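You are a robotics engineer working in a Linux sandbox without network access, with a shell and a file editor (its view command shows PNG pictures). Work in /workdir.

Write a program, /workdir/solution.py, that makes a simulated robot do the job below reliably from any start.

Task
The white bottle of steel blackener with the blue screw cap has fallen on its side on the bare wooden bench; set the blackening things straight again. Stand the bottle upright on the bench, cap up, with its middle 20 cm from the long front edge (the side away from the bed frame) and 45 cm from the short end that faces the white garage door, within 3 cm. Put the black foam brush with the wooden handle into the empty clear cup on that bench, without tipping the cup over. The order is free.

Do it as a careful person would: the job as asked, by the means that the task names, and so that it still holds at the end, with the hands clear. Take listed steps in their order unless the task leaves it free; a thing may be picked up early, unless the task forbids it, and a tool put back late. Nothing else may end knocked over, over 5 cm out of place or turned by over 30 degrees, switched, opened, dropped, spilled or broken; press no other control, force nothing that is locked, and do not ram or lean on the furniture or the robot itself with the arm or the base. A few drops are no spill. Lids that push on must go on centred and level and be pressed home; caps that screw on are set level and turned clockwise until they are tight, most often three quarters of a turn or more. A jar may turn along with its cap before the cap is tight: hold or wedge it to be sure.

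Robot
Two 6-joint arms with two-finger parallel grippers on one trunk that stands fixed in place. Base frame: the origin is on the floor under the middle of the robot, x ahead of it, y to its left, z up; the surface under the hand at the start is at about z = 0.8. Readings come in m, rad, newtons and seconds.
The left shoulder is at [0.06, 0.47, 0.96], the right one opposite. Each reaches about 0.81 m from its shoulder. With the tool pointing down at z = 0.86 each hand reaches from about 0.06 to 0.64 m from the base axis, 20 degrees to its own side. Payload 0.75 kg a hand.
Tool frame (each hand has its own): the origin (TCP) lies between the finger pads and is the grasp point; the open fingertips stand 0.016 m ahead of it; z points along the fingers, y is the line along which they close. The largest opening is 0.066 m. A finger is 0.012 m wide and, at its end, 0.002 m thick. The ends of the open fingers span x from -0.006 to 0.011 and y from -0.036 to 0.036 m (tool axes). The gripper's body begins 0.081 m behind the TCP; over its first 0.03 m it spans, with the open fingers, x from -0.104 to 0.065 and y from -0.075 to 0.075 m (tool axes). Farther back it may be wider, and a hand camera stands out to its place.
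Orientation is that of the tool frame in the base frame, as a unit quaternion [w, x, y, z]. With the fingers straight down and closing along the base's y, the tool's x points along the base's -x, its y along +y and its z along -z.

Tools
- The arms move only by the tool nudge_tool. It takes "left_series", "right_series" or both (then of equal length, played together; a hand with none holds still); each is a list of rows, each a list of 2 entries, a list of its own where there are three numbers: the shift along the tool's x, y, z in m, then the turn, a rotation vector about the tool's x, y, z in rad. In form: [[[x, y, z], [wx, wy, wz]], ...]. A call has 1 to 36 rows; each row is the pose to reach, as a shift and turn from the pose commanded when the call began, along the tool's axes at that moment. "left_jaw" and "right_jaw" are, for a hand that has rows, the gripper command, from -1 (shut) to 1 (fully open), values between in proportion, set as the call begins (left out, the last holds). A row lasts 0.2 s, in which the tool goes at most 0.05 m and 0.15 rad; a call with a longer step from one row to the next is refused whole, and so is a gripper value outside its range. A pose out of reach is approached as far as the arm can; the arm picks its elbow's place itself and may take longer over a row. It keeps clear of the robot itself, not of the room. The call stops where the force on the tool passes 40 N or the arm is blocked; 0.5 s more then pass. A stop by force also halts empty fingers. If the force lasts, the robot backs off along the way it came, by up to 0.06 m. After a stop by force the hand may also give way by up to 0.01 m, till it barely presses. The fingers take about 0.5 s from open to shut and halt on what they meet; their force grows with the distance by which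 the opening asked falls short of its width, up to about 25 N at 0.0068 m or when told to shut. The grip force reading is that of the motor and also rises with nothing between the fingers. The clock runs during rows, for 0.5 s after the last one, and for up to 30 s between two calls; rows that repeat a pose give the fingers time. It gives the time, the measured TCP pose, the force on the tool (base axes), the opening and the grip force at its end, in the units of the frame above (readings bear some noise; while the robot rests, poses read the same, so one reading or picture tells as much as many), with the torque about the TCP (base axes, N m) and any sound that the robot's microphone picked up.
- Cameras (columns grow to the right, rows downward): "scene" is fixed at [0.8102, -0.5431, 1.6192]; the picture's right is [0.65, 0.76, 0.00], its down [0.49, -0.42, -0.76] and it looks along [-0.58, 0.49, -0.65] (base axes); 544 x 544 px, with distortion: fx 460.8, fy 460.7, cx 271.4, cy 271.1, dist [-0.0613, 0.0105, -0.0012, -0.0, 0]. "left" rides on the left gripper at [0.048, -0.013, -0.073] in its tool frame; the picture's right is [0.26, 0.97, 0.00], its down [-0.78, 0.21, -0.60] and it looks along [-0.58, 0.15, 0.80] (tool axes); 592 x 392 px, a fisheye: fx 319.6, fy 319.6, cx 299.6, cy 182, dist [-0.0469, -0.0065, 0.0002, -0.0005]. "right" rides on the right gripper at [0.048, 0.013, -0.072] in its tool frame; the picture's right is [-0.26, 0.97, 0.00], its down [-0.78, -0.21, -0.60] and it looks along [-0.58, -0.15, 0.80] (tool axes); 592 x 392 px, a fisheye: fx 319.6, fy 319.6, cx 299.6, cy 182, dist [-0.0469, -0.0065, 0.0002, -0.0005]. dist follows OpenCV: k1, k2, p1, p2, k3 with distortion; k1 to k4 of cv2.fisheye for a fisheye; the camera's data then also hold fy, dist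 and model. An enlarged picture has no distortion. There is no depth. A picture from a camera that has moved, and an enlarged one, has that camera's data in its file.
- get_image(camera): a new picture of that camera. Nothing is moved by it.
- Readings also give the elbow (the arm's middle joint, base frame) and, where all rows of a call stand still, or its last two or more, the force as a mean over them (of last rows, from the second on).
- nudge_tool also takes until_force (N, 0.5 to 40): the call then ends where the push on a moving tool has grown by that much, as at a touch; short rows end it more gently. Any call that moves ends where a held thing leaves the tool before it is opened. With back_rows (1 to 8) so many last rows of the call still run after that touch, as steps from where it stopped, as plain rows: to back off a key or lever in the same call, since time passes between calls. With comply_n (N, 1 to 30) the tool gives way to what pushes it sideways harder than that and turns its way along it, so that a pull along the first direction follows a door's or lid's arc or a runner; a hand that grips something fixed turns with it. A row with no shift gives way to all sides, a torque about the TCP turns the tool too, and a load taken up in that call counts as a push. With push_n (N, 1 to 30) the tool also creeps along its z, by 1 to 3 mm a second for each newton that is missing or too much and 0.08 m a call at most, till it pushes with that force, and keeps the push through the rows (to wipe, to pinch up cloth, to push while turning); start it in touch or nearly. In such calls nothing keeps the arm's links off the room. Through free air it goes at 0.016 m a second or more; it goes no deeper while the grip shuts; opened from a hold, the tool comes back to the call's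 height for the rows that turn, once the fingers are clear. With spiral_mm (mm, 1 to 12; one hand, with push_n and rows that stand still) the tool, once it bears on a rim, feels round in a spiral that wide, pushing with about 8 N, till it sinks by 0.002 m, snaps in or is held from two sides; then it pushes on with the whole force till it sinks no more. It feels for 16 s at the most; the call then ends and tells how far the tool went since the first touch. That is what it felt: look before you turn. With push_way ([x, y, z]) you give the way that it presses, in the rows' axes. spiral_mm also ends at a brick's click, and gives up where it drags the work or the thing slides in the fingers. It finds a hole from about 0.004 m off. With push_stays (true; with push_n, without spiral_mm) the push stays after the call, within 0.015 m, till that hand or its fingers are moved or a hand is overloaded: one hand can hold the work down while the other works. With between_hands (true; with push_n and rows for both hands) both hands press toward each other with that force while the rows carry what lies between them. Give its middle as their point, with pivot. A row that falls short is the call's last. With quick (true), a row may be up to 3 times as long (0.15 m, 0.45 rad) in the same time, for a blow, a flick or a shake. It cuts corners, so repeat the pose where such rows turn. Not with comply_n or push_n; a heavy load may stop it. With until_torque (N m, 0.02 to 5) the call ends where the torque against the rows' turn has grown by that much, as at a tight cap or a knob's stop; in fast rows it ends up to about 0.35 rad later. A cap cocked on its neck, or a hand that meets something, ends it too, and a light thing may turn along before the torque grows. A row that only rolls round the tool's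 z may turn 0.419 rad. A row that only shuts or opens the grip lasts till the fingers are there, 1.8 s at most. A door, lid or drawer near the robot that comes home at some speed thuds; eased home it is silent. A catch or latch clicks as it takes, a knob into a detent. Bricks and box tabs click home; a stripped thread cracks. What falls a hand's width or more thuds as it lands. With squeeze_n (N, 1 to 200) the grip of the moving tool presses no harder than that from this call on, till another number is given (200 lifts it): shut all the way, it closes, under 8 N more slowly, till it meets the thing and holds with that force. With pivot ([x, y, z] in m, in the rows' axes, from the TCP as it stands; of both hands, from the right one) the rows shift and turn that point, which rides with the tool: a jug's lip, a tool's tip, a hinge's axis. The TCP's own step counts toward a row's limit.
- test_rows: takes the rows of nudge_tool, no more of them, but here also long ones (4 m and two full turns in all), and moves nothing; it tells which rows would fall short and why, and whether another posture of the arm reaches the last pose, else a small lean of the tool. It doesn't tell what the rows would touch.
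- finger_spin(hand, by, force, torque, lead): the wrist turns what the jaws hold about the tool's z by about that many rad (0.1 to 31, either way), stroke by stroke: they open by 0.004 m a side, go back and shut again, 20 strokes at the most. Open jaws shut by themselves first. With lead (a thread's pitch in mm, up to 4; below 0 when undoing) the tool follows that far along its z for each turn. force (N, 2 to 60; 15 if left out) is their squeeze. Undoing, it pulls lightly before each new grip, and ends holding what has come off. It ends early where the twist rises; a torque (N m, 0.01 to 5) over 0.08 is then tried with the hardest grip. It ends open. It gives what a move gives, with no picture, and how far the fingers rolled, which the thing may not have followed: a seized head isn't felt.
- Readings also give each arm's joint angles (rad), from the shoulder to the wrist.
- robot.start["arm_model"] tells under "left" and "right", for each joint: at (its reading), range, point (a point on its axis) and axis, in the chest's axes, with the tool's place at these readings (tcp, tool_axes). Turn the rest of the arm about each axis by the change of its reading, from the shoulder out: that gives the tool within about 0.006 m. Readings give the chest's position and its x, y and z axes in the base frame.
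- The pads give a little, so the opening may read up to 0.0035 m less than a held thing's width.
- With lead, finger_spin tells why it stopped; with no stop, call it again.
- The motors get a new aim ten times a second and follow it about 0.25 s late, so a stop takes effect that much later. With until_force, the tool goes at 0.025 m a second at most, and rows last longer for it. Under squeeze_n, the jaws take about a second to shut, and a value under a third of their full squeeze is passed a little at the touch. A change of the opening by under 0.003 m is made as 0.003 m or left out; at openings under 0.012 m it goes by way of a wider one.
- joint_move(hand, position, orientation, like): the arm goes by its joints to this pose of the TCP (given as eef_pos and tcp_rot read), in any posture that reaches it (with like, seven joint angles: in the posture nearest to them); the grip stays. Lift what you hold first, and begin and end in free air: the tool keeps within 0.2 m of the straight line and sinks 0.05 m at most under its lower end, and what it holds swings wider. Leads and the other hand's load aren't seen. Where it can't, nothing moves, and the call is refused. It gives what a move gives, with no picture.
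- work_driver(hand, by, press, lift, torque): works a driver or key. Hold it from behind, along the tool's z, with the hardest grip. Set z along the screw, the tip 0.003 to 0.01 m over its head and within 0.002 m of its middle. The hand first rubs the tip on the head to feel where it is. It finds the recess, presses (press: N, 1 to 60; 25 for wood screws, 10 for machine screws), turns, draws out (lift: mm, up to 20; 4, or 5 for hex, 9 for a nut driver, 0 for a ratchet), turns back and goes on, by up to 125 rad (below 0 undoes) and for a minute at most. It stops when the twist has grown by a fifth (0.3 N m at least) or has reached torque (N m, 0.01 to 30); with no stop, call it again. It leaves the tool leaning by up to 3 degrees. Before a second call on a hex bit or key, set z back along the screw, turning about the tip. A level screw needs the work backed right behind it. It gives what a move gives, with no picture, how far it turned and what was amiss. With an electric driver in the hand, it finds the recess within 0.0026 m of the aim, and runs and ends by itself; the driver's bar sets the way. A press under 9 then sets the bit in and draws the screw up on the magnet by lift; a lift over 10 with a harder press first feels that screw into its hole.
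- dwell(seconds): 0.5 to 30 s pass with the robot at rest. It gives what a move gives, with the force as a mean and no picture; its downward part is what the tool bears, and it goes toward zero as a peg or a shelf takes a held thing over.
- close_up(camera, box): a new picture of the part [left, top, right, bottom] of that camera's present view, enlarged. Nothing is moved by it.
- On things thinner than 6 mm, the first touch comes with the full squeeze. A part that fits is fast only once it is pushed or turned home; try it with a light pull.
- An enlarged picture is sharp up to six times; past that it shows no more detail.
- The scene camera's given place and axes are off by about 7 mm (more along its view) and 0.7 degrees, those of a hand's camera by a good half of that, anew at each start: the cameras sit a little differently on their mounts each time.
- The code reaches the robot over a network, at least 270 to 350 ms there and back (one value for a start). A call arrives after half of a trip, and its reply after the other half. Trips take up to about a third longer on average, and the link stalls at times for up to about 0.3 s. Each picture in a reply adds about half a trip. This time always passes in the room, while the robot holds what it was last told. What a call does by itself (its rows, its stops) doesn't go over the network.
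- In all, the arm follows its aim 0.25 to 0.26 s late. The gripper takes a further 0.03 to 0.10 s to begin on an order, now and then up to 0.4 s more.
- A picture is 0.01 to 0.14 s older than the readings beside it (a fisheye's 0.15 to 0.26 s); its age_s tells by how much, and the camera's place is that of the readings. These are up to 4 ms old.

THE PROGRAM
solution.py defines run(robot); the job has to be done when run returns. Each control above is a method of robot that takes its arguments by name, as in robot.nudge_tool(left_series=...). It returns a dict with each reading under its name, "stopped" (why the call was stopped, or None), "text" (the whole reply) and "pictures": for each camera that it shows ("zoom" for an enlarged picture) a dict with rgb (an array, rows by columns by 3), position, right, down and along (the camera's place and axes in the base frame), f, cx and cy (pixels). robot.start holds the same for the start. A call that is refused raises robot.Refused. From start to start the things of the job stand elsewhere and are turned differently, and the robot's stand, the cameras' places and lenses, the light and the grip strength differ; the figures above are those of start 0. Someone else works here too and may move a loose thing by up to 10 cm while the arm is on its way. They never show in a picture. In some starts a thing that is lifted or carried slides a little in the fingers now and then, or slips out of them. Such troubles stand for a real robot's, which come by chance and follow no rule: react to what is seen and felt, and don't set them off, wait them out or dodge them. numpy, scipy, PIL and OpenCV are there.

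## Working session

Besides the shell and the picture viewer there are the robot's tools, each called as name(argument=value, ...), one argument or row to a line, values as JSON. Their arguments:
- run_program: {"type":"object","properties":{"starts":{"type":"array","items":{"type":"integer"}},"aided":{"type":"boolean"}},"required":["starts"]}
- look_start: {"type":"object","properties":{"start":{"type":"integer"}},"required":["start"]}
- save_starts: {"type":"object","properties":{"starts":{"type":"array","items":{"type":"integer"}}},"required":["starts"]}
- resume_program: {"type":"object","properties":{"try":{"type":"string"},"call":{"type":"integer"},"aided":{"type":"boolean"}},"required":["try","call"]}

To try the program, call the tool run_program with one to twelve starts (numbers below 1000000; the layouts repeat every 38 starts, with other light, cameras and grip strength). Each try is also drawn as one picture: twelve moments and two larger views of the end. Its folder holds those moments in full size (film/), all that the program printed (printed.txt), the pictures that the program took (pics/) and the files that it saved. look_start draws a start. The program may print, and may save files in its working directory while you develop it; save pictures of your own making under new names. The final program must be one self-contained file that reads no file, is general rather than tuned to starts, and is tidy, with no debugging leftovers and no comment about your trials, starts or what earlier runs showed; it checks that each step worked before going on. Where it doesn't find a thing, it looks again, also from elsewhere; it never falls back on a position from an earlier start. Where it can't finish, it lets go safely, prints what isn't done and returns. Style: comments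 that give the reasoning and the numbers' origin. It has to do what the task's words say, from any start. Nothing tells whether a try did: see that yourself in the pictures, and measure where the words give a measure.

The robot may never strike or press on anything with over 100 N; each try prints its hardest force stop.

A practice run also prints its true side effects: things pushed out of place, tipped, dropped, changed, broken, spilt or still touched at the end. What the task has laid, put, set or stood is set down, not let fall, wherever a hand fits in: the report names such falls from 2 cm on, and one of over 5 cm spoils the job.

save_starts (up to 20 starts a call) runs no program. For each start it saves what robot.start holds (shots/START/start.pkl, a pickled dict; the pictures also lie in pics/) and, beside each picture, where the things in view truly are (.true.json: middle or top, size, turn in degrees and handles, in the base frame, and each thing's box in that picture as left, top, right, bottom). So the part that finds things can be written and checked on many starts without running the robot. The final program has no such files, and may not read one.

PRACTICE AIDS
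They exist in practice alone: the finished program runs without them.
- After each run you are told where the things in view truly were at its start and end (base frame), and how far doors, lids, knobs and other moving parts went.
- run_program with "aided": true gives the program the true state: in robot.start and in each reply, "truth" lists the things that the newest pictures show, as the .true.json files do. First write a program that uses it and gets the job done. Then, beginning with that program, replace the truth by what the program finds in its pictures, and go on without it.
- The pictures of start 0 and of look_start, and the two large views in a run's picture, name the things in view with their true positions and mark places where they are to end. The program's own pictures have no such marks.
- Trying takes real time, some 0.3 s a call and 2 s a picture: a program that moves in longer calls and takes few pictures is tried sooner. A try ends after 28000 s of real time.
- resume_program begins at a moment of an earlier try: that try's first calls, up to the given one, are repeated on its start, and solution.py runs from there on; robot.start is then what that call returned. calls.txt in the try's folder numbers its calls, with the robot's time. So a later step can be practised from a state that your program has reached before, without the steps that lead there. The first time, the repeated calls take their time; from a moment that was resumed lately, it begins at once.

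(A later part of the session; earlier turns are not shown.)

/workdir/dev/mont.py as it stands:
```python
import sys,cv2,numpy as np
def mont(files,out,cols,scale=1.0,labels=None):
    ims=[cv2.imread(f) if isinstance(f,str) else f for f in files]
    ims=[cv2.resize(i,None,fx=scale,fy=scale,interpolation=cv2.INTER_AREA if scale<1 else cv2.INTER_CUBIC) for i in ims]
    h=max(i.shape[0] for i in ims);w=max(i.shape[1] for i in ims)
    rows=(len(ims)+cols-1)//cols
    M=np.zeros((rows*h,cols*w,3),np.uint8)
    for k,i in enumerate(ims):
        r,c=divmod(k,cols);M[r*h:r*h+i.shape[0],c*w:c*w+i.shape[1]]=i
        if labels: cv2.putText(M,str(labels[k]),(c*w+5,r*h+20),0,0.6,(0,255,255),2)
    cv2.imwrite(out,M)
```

View /workdir/dev/m_scene12.png

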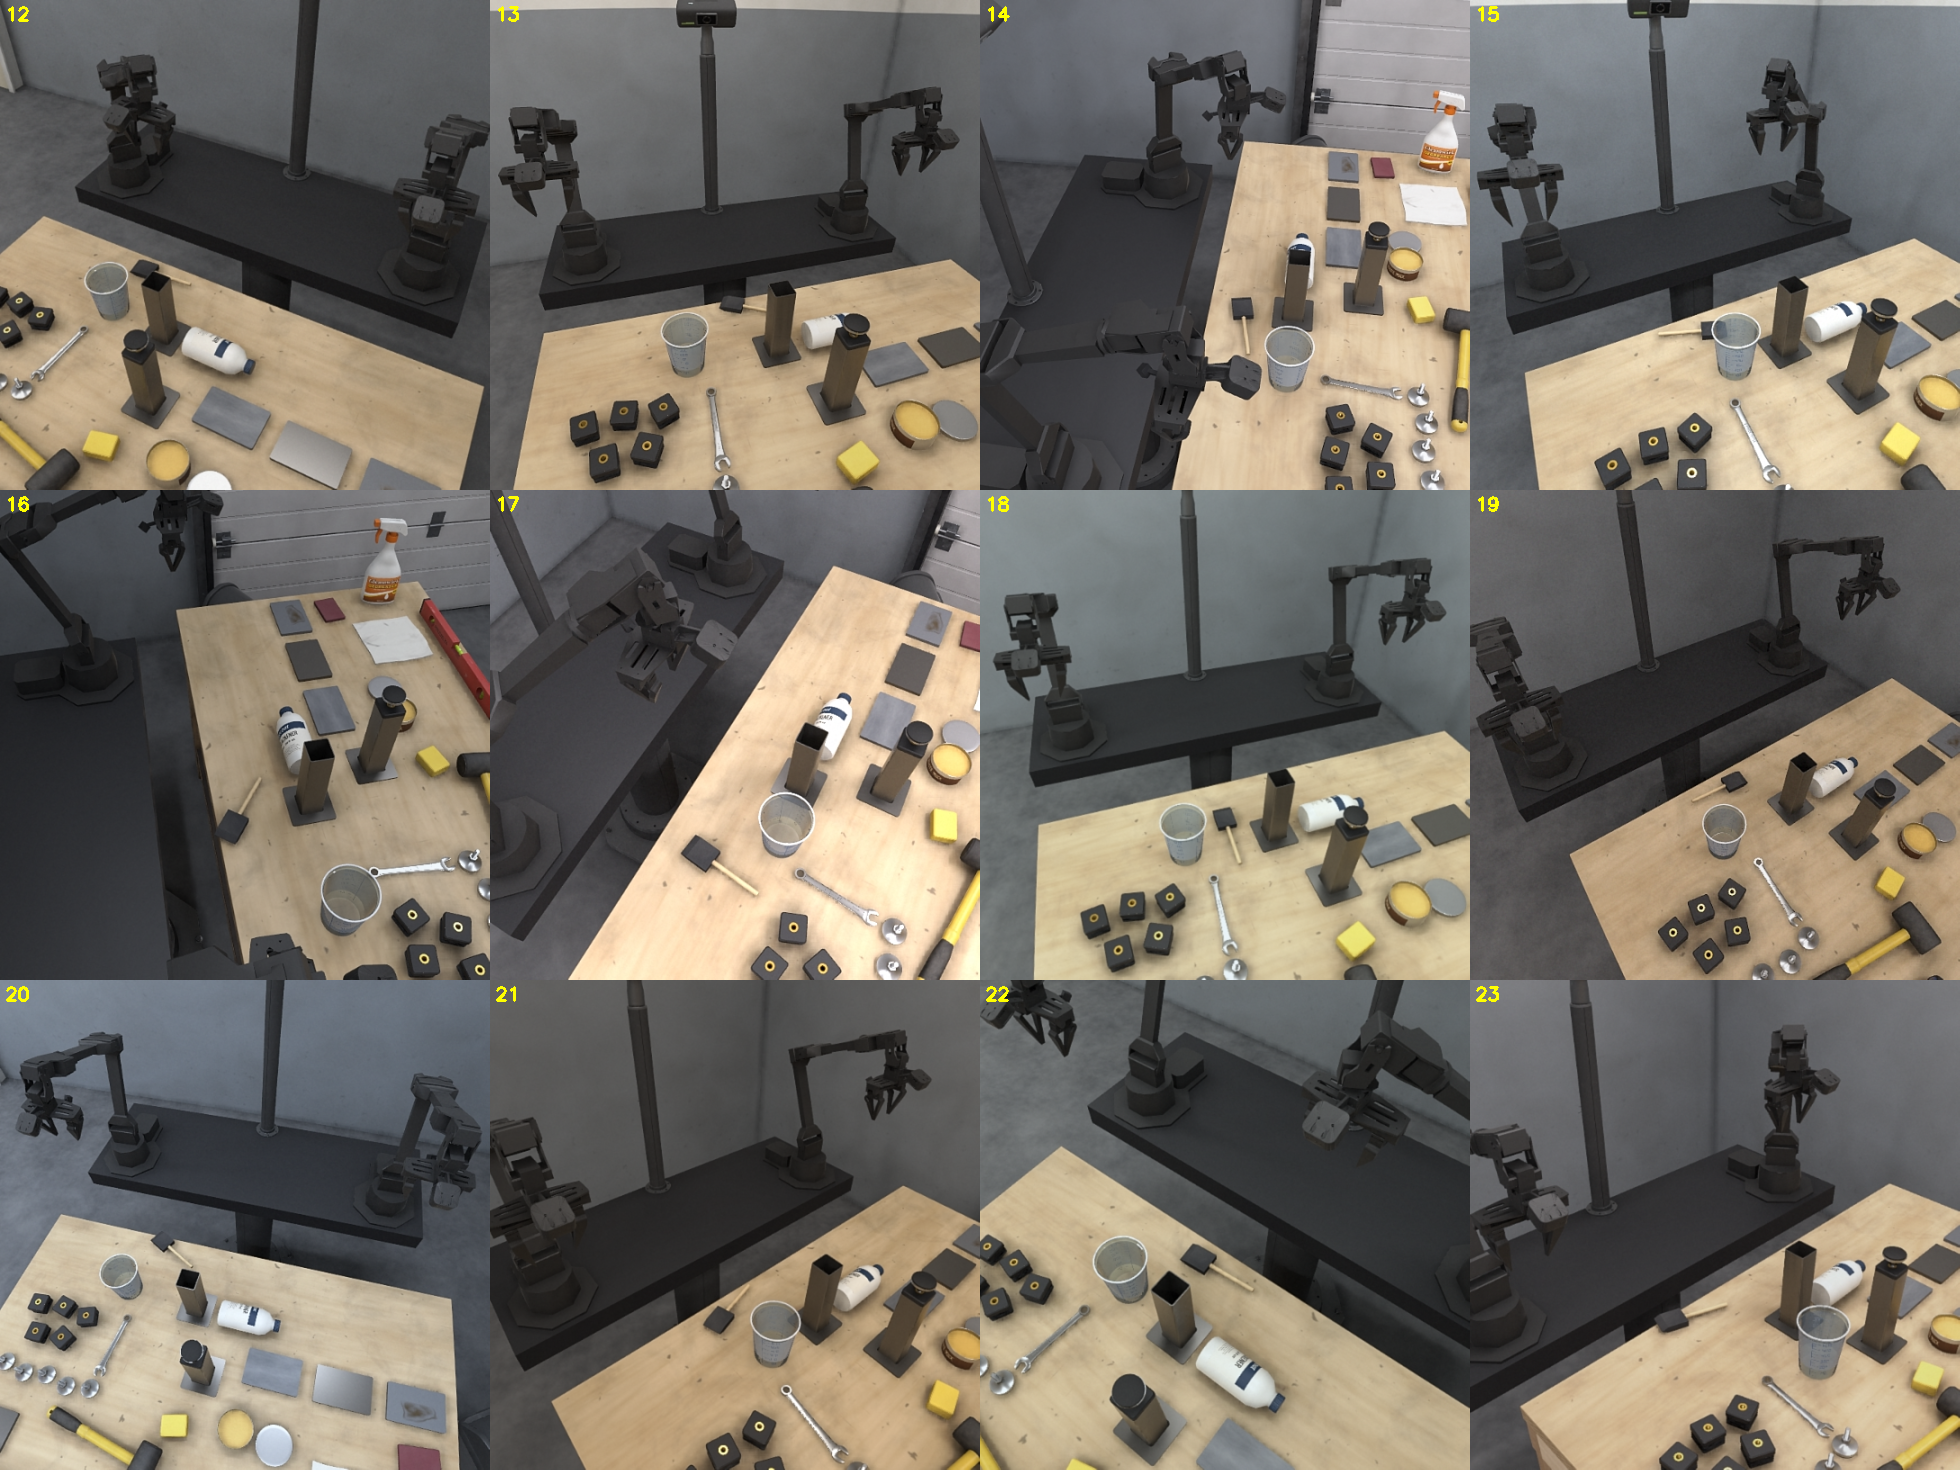

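View /workdir/dev/m_scene24.png

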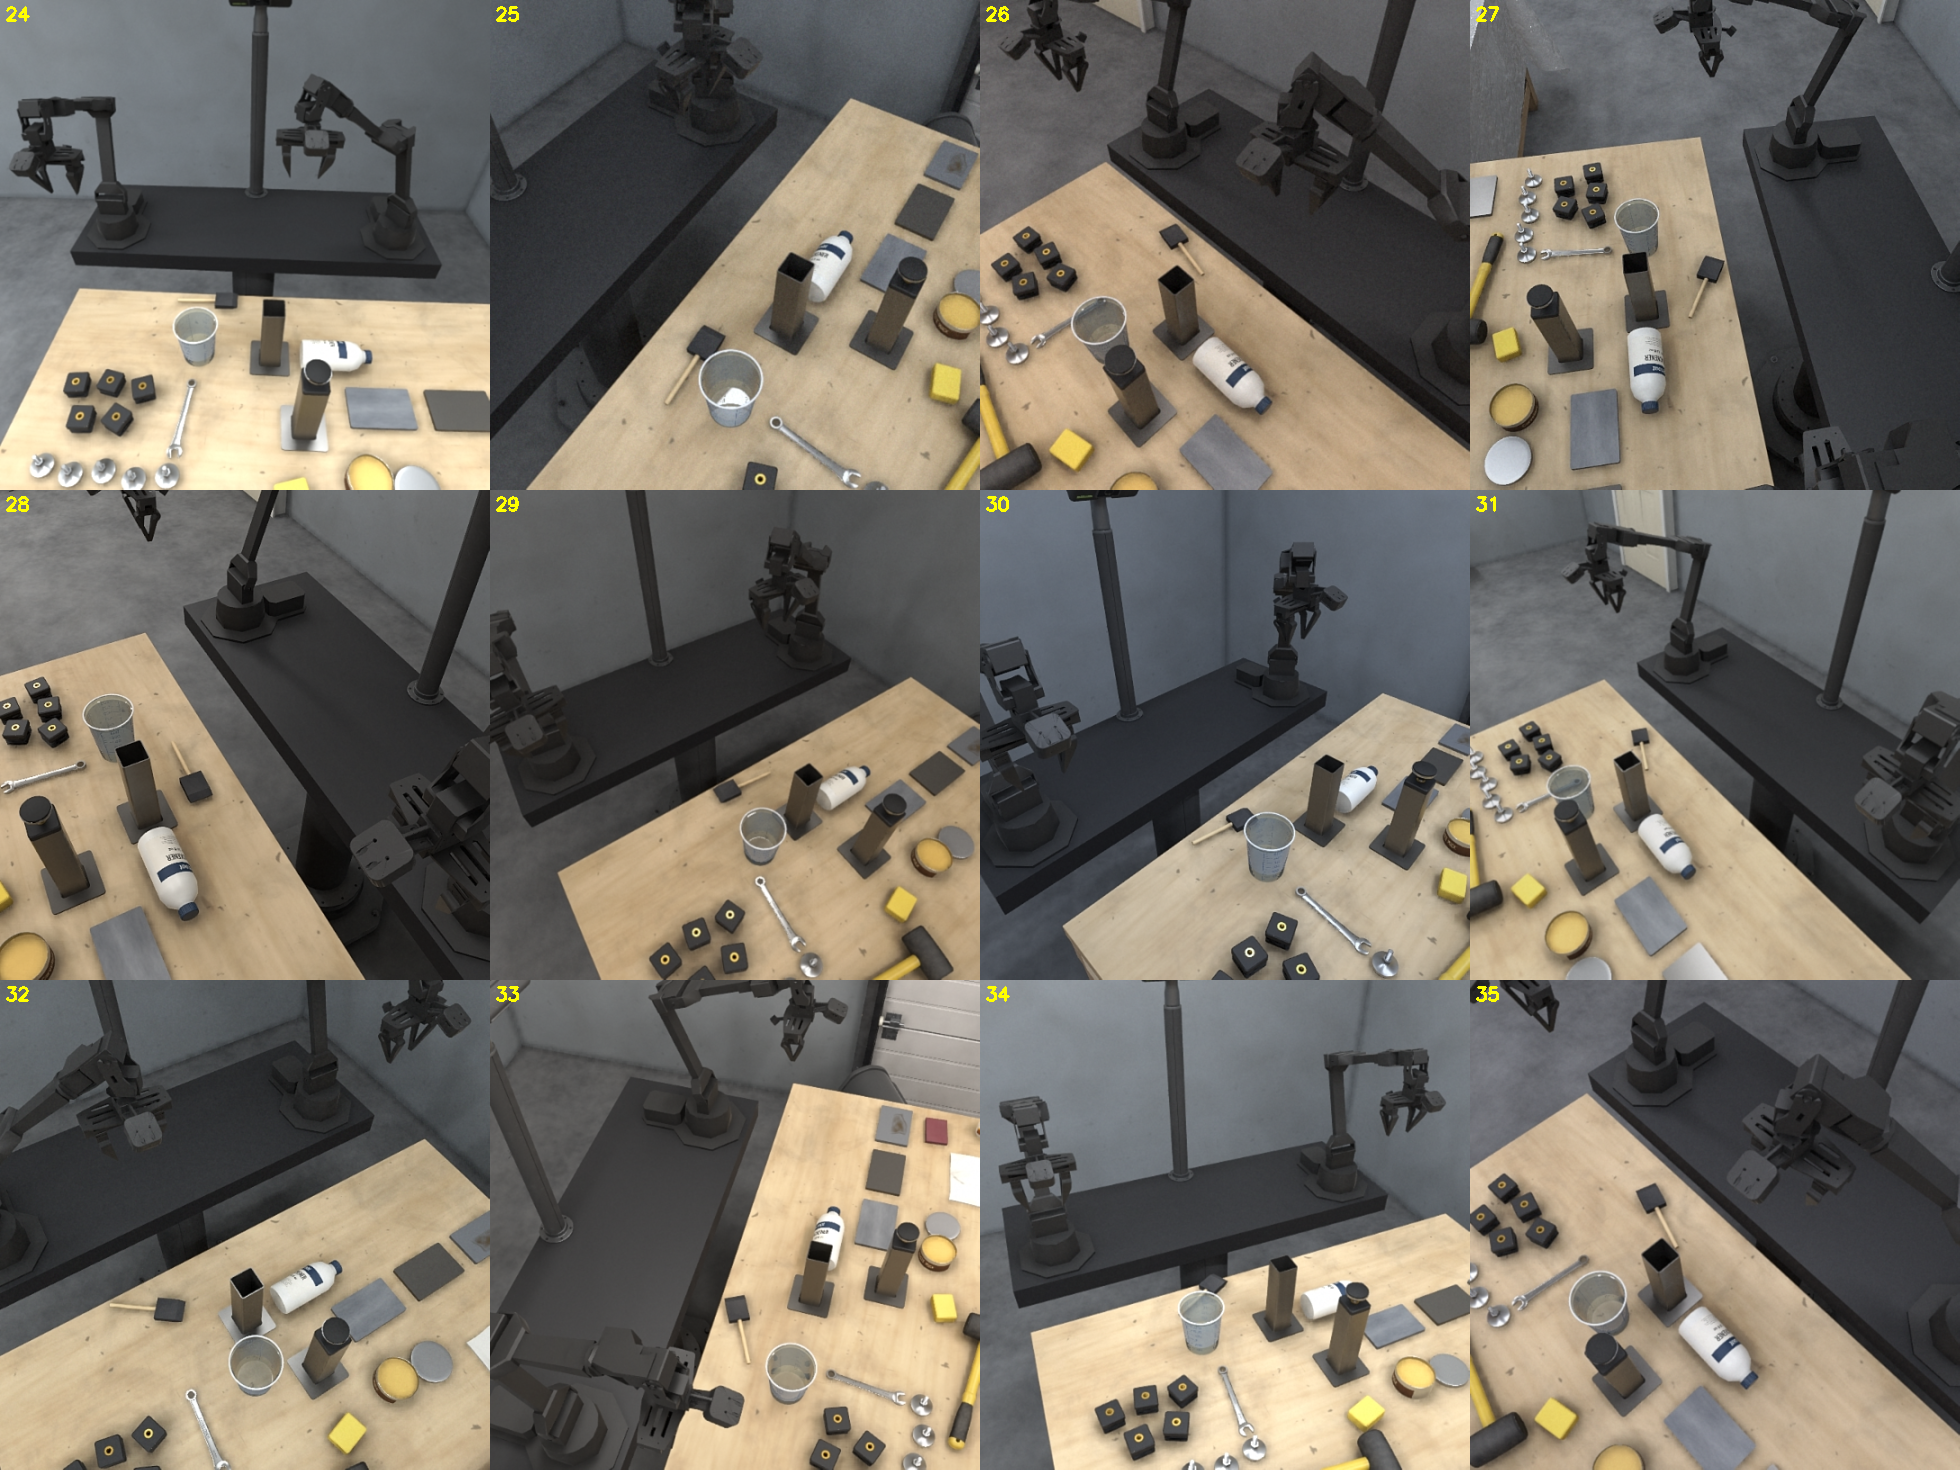

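```bash
cd /workdir; cat > dev/base.py <<'E'
import numpy as np, cv2
from scipy.spatial.transform import Rotation as Rot

def unit(v):
    v=np.asarray(v,float); return v/np.linalg.norm(v)
def rotvec(v): return Rot.from_rotvec(v).as_matrix()
def logrot(R): return Rot.from_matrix(R).as_rotvec()
def quat2mat(q): return Rot.from_quat([q[1],q[2],q[3],q[0]]).as_matrix()
def mat2quat(R):
    x,y,z,w=Rot.from_matrix(R).as_quat(); return [float(w),float(x),float(y),float(z)]

class View:
    def __init__(s,pic):
        s.rgb=np.asarray(pic['rgb']) if 'rgb' in pic else None
        s.p=np.array(pic['position'],float)
        M=np.array([pic['right'],pic['down'],pic['along']],float).T
        u,_,vt=np.linalg.svd(M); s.R=u@vt
        s.f=float(pic['f']); s.fy=float(pic.get('fy',s.f)); s.cx=float(pic['cx']); s.cy=float(pic['cy'])
        s.model=pic.get('model'); s.dist=np.array(pic.get('dist',[0,0,0,0,0]),float)
        s.K=np.array([[s.f,0,s.cx],[0,s.fy,s.cy],[0,0,1]])
    def project(s,P):
        P=np.asarray(P,float); c=(P-s.p)@s.R
        x,y,z=c[...,0],c[...,1],c[...,2]
        if s.model=='fisheye':
            r=np.hypot(x,y)+1e-12; t=np.arctan2(r,z); k=s.dist; t2=t*t
            td=t*(1+t2*(k[0]+t2*(k[1]+t2*(k[2]+t2*k[3]))))
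            a,b=td*x/r,td*y/r
        else:
            z=np.maximum(z,1e-6); a,b=x/z,y/z; k=s.dist; r2=a*a+b*b
            g=1+r2*(k[0]+r2*(k[1]+r2*k[4]))
            a,b=a*g+2*k[2]*a*b+k[3]*(r2+2*a*a), b*g+k[2]*(r2+2*b*b)+2*k[3]*a*b
        return np.stack([s.f*a+s.cx,s.fy*b+s.cy],-1)
    def rays(s,uv):
        uv=np.asarray(uv,float); a=(uv[...,0]-s.cx)/s.f; b=(uv[...,1]-s.cy)/s.fy; k=s.dist
        if s.model=='fisheye':
            td=np.hypot(a,b)+1e-12; t=td.copy()
            for _ in range(12):
                t2=t*t; t=td/(1+t2*(k[0]+t2*(k[1]+t2*(k[2]+t2*k[3]))))
            c=np.stack([np.sin(t)*a/td,np.sin(t)*b/td,np.cos(t)],-1)
        else:
            x,y=a.copy(),b.copy()
            for _ in range(10):
                r2=x*x+y*y; g=1+r2*(k[0]+r2*(k[1]+r2*k[4]))
                x,y=(a-2*k[2]*x*y-k[3]*(r2+2*x*x))/g,(b-k[2]*(r2+2*y*y)-2*k[3]*x*y)/g
            c=np.stack([x,y,np.ones_like(x)],-1); c/=np.linalg.norm(c,axis=-1,keepdims=True)
        return c@s.R.T
    def at_height(s,uv,z):
        d=s.rays(uv); return s.p+d*((z-s.p[2])/d[...,2])[...,None]
    def ortho(s,x0,x1,y0,y1,z=0.8,res=0.002):
        X,Y=np.meshgrid(np.arange(x0,x1,res),np.arange(y0,y1,res),indexing='ij')
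        uv=s.project(np.stack([X,Y,np.full_like(X,z)],-1)).astype(np.float32)
        return cv2.remap(s.rgb,uv[...,0],uv[...,1],cv2.INTER_LINEAR)
E
cat > dev/chk.py <<'E'
import sys;sys.path.insert(0,'dev')
from base import *; from mont import mont
import pickle,json
ims=[];lab=[]
for s in [0,6,13,18,19,20,29,14]:
    d=pickle.load(open(f'shots/{s}/start.pkl','rb'))
    T={}
    for c in ['scene','left','right']:
        for t in json.load(open(f'shots/{s}/pics/000_{c}.true.json'))['things']: T.setdefault(t['name'],t)
    b=np.array(T['blackener bottle']['centre']); c=b+[0.182,-0.082,0]
    v=View(d['pictures']['scene'])
    o=v.ortho(c[0]-0.5,c[0]+0.1,c[1]-0.75,c[1]+0.75)[...,::-1].copy()
    cv2.rectangle(o,(int(0.105/0.002),int(0.12/0.002)),(int(1.395/0.002),400),(0,0,255),1)
    ims.append(o);lab.append(s)
mont(ims,'dev/o.png',2,1.2,lab)
E
python3 dev/chk.py
```

```text
(no output)
```

View /workdir/dev/o.png

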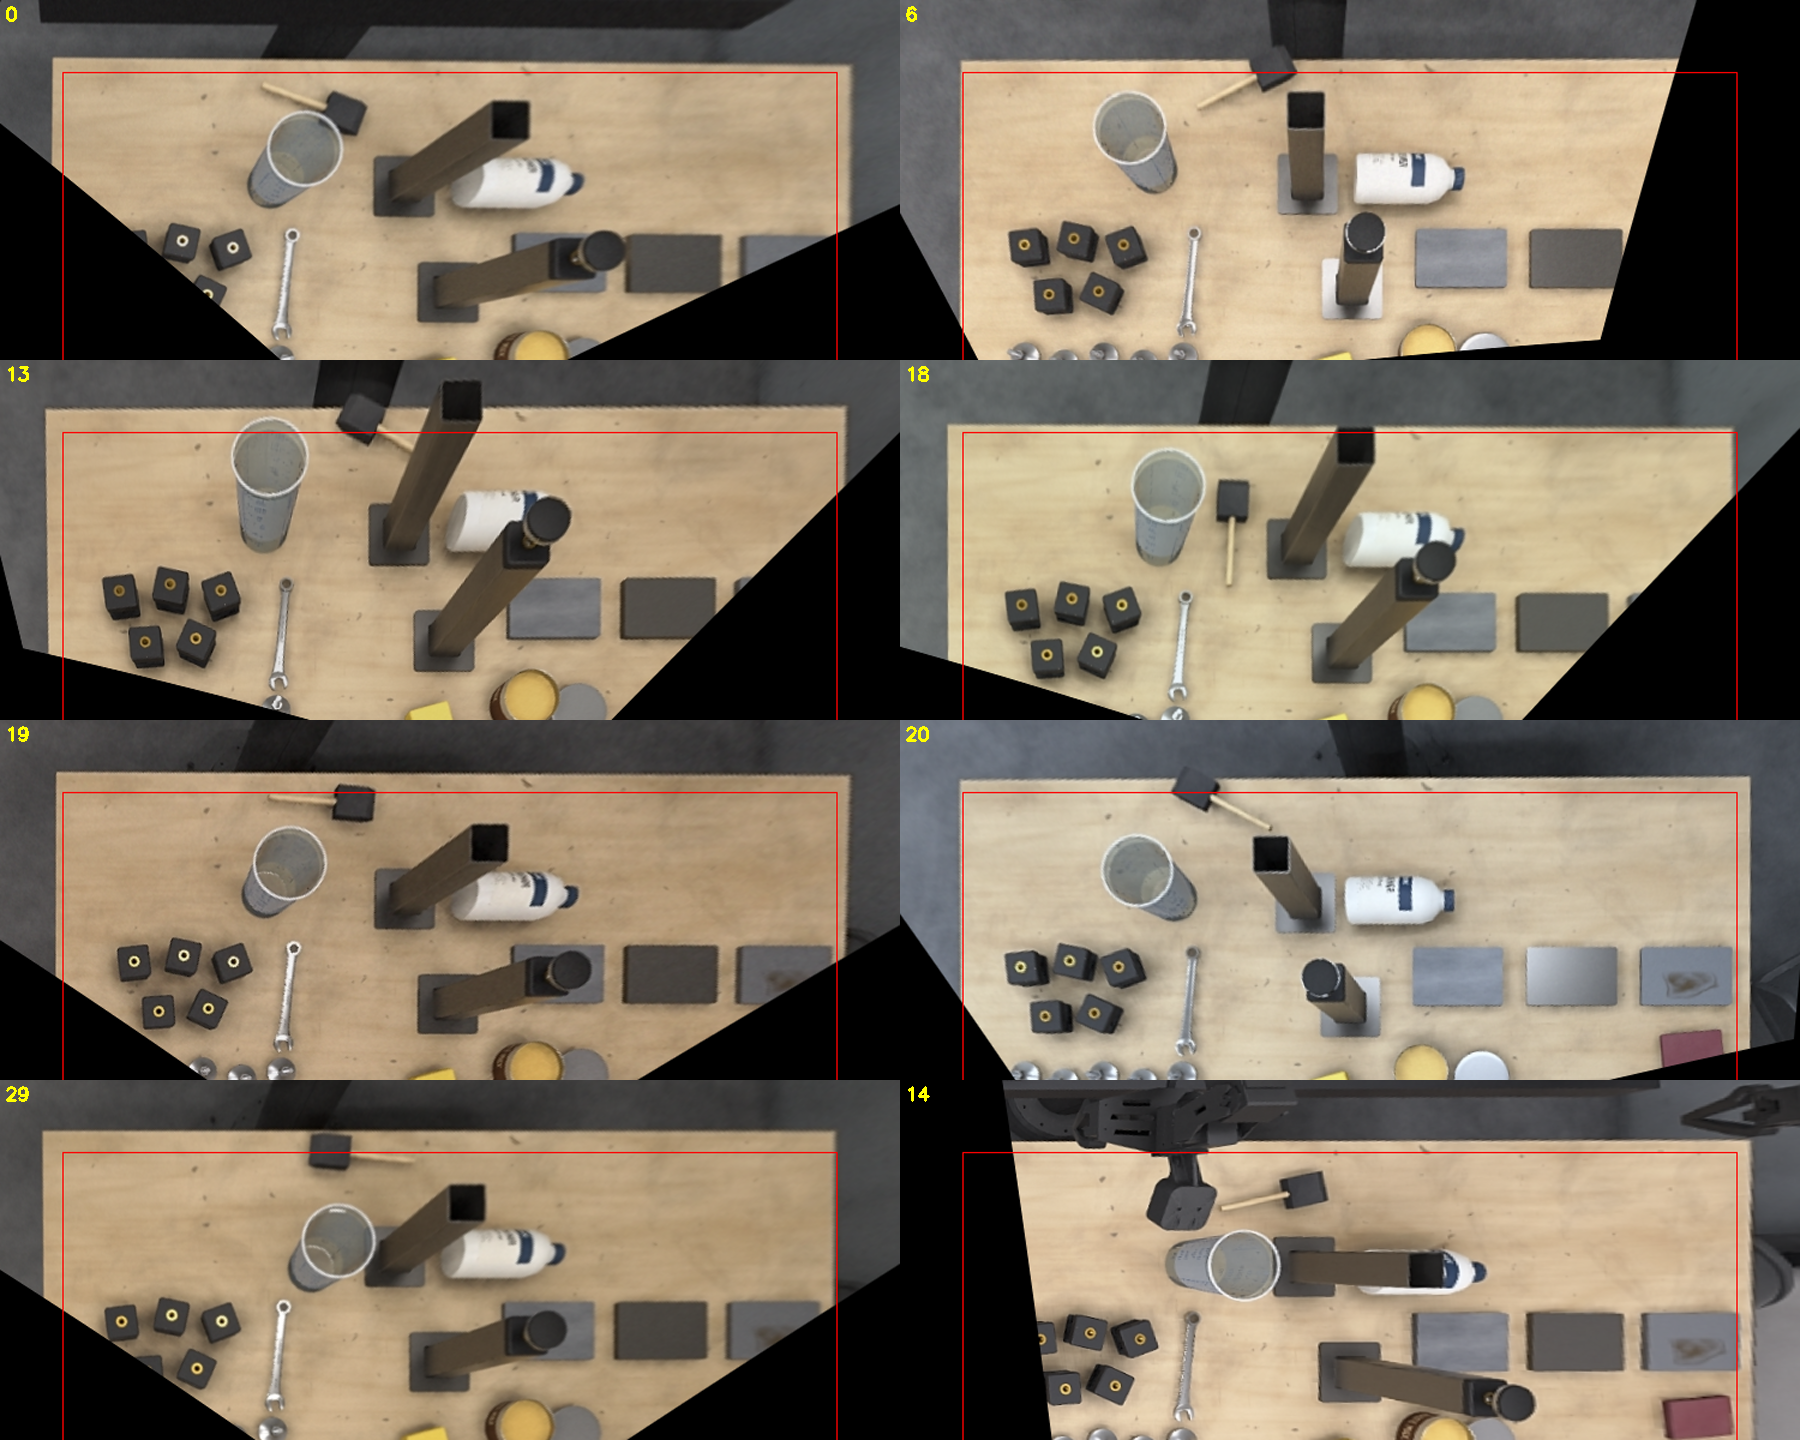

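```bash
cd /workdir; cat > dev/kin.py <<'E'

class Chain:
    """Arm kinematics from robot.start['arm_model'], in the base frame."""
    def __init__(s,model,chest_p,chest_R):
        idx=[i for i,a in enumerate(model['axis']) if np.linalg.norm(a)>0.5]
        s.idx=idx
        C=np.array(chest_R,float).T; cp=np.array(chest_p,float)
        s.at=np.array(model['at'])[idx]; s.lim=np.array(model['range'])[idx]
        s.pt=np.array(model['point'])[idx]@C.T+cp
        s.ax=np.array([unit(C@np.array(model['axis'][i])) for i in idx])
        s.tcp=C@np.array(model['tcp'])+cp
        u,_,vt=np.linalg.svd(C@np.array(model['tool_axes']).T); s.R0=u@vt
    def fk(s,q,full=False):
        R=np.eye(3);t=np.zeros(3);P=[];A=[]
        for i in range(6):
            P.append(R@s.pt[i]+t);A.append(R@s.ax[i])
            Ri=rotvec(s.ax[i]*(q[i]-s.at[i]))
            t=t+R@(s.pt[i]-Ri@s.pt[i]);R=R@Ri
        if full: return R@s.tcp+t,R@s.R0,np.array(P),np.array(A)
        return R@s.tcp+t,R@s.R0
E
cat > dev/mot.py <<'E'

class Hand:
    def __init__(s,robot,side):
        s.robot=robot;s.side=side;s.take(robot.start);s.cp=s.p.copy();s.cR=s.R.copy()
    def take(s,r):
        s.r=r;s.p=np.array(r[s.side+'_eef_pos']);s.R=quat2mat(r[s.side+'_tcp_rot'])
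        s.F=np.array(r[s.side+'_contact_force']);s.gap=r[s.side+'_finger_gap'];s.q=np.array(r[s.side+'_joint angles'])
    def go(s,p,R,jaw=None,step=0.03,ang=0.12,hold=1,**kw):
        p=np.array(p,float)
        dp=s.cR.T@(p-s.cp);w=logrot(s.cR.T@R)
        n=max(1,int(np.ceil(max(np.linalg.norm(dp)/step,np.linalg.norm(w)/ang))))
        rows=[[list(map(float,dp*k/n)),list(map(float,w*k/n))] for k in range(1,n+1)]
        rows+=[rows[-1]]*hold
        a={s.side+'_series':rows[:36]}
        if jaw is not None:a[s.side+'_jaw']=jaw
        r=s.robot.nudge_tool(**a,**kw);s.take(r);s.cp=p;s.cR=R
        print('go',np.round(p,4),'err mm',np.round(1000*(s.p-p),1),'deg',np.round(np.degrees(logrot(s.R@R.T)),1),'F',s.F,'gap',s.gap,r['stopped'],list(r.get('pictures',{})))
        return r
def frame(z,x):
    z=unit(z);x=unit(np.array(x,float)-z*np.dot(x,z));return np.array([x,np.cross(z,x),z]).T
def truth(r,name):
    for t in r['truth']:
        if t['name']==name:return t
E
cat > dev/e1.py <<'E'

import pickle
def run(robot):
    print(robot.start['truth'])
    L=Hand(robot,'left');Rr=Hand(robot,'right')
    cap=np.array(truth(robot.start,'bottle cap')['centre'])
    br=np.array(truth(robot.start,'foam brush')['centre']);cup=np.array(truth(robot.start,'mixing cup')['centre'])
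    log=[]
    r=robot.close_up(camera='scene',box=[370,285,460,375]);print(r['text']);log.append(r)
    r=robot.close_up(camera='scene',box=[215,335,335,455]);log.append(r)
    D=frame([0,0,-1],[-1,0,0])
    r=L.go([cap[0]-0.15,cap[1],1.08],D);print(r['text']);print(r.keys());log.append(r)
    R1=frame([0,-0.3,-1],[0,1,0])
    r=L.go(cap+[0,0.05,0.2],R1);log.append(r)
    R1=frame([0,-0.7,-1],[0,1,0])
    r=L.go(cap+[0,0.07,0.1],R1);log.append(r)
    r=L.go(cap+[0,0.035,0.05],R1);log.append(r)
    r=robot.get_image(camera='left');print(r['text']);log.append(r)
    r=robot.close_up(camera='left',box=[200,50,400,250]);print(r['text']);log.append(r)
    r=robot.close_up(camera='scene',box=[370,255,490,375]);log.append(r)
    r=L.go(cap+[0,0.07,0.1],R1);log.append(r)
    r=L.go(cap+[-0.1,0.1,0.25],frame([0,0,-1],[0,1,0]));log.append(r)
    r=Rr.go([0.3,-0.2,1.1],frame([-0.5,0,-1],[-1,0,0]));log.append(r)
    r=Rr.go([br[0],br[1],0.95],frame([0,0,-1],[-0.34,-0.94,0]));log.append(r)
    r=Rr.go([br[0],br[1],0.95],frame([0,0,-1],[-0.34,-0.94,0]),jaw=-1,hold=4);log.append(r)
    r=Rr.go([br[0],br[1],1.05],frame([0,0,-1],[-0.34,-0.94,0]),jaw=0,hold=4);log.append(r)
    pickle.dump(log,open('log.pkl','wb'))
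E
cat dev/base.py dev/kin.py dev/mot.py dev/e1.py > solution.py
```

```text
(no output)
```

run_program(
  starts=[0],
  aided=true,
)

```text
start 0: the program ran to its end; ended at 28 s after 15 calls; force stops 0; side effects: none; picture: runs/004_start0/film.png
truly, at the start (base frame, m): blackener bottle middle [0.473, 0.167, 0.835], turned 1.0 degrees; bare bench top top [0.655, 0.085, 0.8], turned -90.0 degrees; foam brush middle [0.331, -0.151, 0.808], turned 70.0 degrees; mixing cup middle [0.465, -0.217, 0.862], turned 89.0 degrees; bottle cap middle [0.473, 0.246, 0.835], turned 1.0 degrees; hammer-in insert middle [0.58, -0.45, 0.819], turned -83.0 degrees; hammer-in insert middle [0.57, -0.37, 0.819], turned -102.0 degrees
truly, at the end (base frame, m): blackener bottle middle [0.473, 0.167, 0.835], turned 1.0 degrees; bare bench top top [0.655, 0.085, 0.8], turned -90.0 degrees; foam brush middle [0.331, -0.151, 0.808], turned 70.0 degrees; mixing cup middle [0.465, -0.217, 0.862], turned 89.0 degrees; steel centre leg middle [0.465, 0.005, 0.9], turned -90.0 degrees; bottle cap middle [0.473, 0.246, 0.835], turned 1.0 degrees; steel sample plate middle [0.59, 0.26, 0.805], turned -90.0 degrees; hammer-in insert middle [0.58, -0.29, 0.819], turned -70.0 degrees; blackened steel plate middle [0.59, 0.45, 0.805], turned -90.0 degrees; levelling foot middle [0.64, 0.08, 1.017], turned -90.0 degrees; hammer-in insert middle [0.64, 0.08, 0.991], turned -90.0 degrees; 14 mm spanner middle [0.63, -0.19, 0.804], turned -5.0 degrees; hammer-in insert middle [0.57, -0.37, 0.819], turned -102.0 degrees; steel centre leg middle [0.64, 0.08, 0.9], turned -90.0 degrees; hammer-in insert middle [0.655, -0.33, 0.819], turned -115.0 degrees; hammer-in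 insert middle [0.58, -0.45, 0.819], turned -83.0 degrees
'size': [0.051, 0.051, 0.039], 'yaw': -102.0, 'tilt': 0, 'foot_top_z': [0.8, 0.839]}]
5.89 times; it has an f, cx and cy of its own
go [0.323 0.246 1.08 ] err mm [-1.3  3.2 -0.5] deg [ 0.7  0.3 -0.1] F [-9.6  9.6 -6.4] gap 0.0661 None []
t: 3.6
left_eef_pos: [0.3217, 0.2492, 1.0795]
left_tcp_rot: [-0.003, 0.001, 1.0, 0.006]
left_contact_force: [-9.6, 9.6, -6.4]
left_wrist_torque: [0.34, 0.28, -0.02]
left_finger_gap: 0.0661
left_gripper_force: 0.1
left_joint angles: [0.703, -0.047, 0.0, 1.56, -0.005, 1.641, 0.702]
left_elbow: [0.0949, 0.4412, 1.2619]
right_eef_pos: [0.3004, -0.4704, 1.1581]
right_tcp_rot: [-0.003, 0.003, 1.0, 0.0]
right_contact_force: [-0.2, 0.1, 0.0]
right_wrist_torque: [-0.01, 0.05, 0.0]
right_finger_gap: 0.0661
right_gripper_force: 0.0
right_joint angles: [-0.002, -0.335, 0.0, 1.585, 0.0, 1.901, 0.002]
right_elbow: [0.0169, -0.4699, 1.2631]
left joints allow a turn about the tool's z of: [3.665, -2.269]
chest position: [0.0001, -0.0001, 0.96]
chest axes: [[1.0, 0.0, 0.0], [0.0, 1.0, 0.0], [0.0, 0.0, 1.0]]
dict_keys(['stopped', 'text', 't', 'left_eef_pos', 'left_tcp_rot', 'left_contact_force', 'left_wrist_torque', 'left_finger_gap', 'left_gripper_force', 'left_joint angles', 'left_elbow', 'right_eef_pos', 'right_tcp_rot', 'right_contact_force', 'right_wrist_torque', 'right_finger_gap', 'right_gripper_force', 'right_joint angles', 'right_elbow', "left joints allow a turn about the tool's z of", 'chest position', 'chest axes', 'truth', 'pictures'])
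go [0.473 0.296 1.035] err mm [-0.6  0.5  0. ] deg [ 0.3 -0.2  0. ] F [-16.5   4.4  -6.6] gap 0.0661 None []
go [0.473 0.316 0.935] err mm [1.6 0.4 4.5] deg [ 0.6 -0.3  0. ] F [ 2.  -1.5  6.2] gap 0.0661 None []
go [0.473 0.281 0.885] err mm [2.8 1.7 3.8] deg [ 0.4 -0.3  0.1] F [2.2 0.2 6.7] gap 0.0661 None []
taken
2.65 times; it has an f, cx and cy of its own
go [0.473 0.316 0.935] err mm [ -2.4   0.5 -15.8] deg [0.4 2.  0. ] F [  1.   -1.2 -10.5] gap 0.0661 None []
go [0.373 0.346 1.085] err mm [  2.   -0.5 -12.1] deg [ 0.6  1.6 -0.1] F [ 2.6  0.4 -7.7] gap 0.0661 None []
go [ 0.3 -0.2  1.1] err mm [-0.5 -1.7 -1.9] deg [-0.7 -0.3 -0.2] F [-13.9 -12.  -12.4] gap 0.0661 None []
go [ 0.331 -0.151  0.95 ] err mm [ 0.6 -0.3  0.9] deg [-0.5 -0.3 -0.2] F [4.5 3.9 6.3] gap 0.0661 None []
go [ 0.331 -0.151  0.95 ] err mm [ 0.5 -0.4  0.5] deg [-0.5 -0.3 -0.1] F [-1.5 -0.8  3.7] gap 0.0 None []
go [ 0.331 -0.151  1.05 ] err mm [  1.3   1.2 -16.2] deg [-2.2  1.1 -0.2] F [-1.9 -2.2 -8.7] gap 0.033 None []
```

```bash
cd /workdir; ls runs/004_start0 runs/004_start0/pics; cat runs/004_start0/calls.txt; cat runs/004_start0/pics/*zoom*.json; python3 -c "
import sys,glob;sys.path.insert(0,'dev')
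from mont import mont
f=sorted(x for x in glob.glob('runs/004_start0/pics/*.png') if '000' not in x);print(f)
mont(f,'dev/o.png',3,1.0)"
```

```text
runs/004_start0:
calls.txt
film
film.png
log.pkl
pics
printed.txt
solution.py

runs/004_start0/pics:
000_left.json
000_left.png
000_right.json
000_right.png
000_scene.json
000_scene.png
001_zoom.json
001_zoom.png
002_zoom.json
002_zoom.png
008_left.json
008_left.png
009_zoom.json
009_zoom.png
010_zoom.json
010_zoom.png
1 0.2 s close_up
2 0.8 s close_up
3 3.6 s nudge_tool
4 7.6 s nudge_tool
5 9.5 s nudge_tool
6 11.1 s nudge_tool
7 11.5 s get_image
8 12.0 s close_up
9 12.5 s close_up
10 14.3 s nudge_tool
11 16.8 s nudge_tool
12 19.8 s nudge_tool
13 23.1 s nudge_tool
14 25.4 s nudge_tool
15 27.8 s nudge_tool
{"position": [0.8102, -0.5431, 1.6192], "right": [0.6498, 0.7601, 0.0], "down": [0.4949, -0.423, -0.759], "along": [-0.577, 0.4932, -0.651], "f": 2713.5, "cx": -582.3, "cy": -79.9, "age_s": 0.091}{"position": [0.8102, -0.5431, 1.6192], "right": [0.6498, 0.7601, 0.0], "down": [0.4949, -0.423, -0.759], "along": [-0.577, 0.4932, -0.651], "f": 2050.1, "cx": 255.8, "cy": -284.8, "age_s": 0.087}{"position": [0.4628, 0.3639, 0.9214], "right": [0.9667, 0.2138, -0.1403], "down": [0.202, -0.3013, 0.9319], "along": [0.157, -0.9292, -0.3345], "f": 845.6, "cx": 294.5, "cy": 395.9, "age_s": 0.174}{"position": [0.8102, -0.5431, 1.6192], "right": [0.6498, 0.7601, 0.0], "down": [0.4949, -0.423, -0.759], "along": [-0.577, 0.4932, -0.651], "f": 2029.1, "cx": -435.5, "cy": 74.2, "age_s": 0.081}['runs/004_start0/pics/001_zoom.png', 'runs/004_start0/pics/002_zoom.png', 'runs/004_start0/pics/008_left.png', 'runs/004_start0/pics/009_zoom.png', 'runs/004_start0/pics/010_zoom.png']
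```

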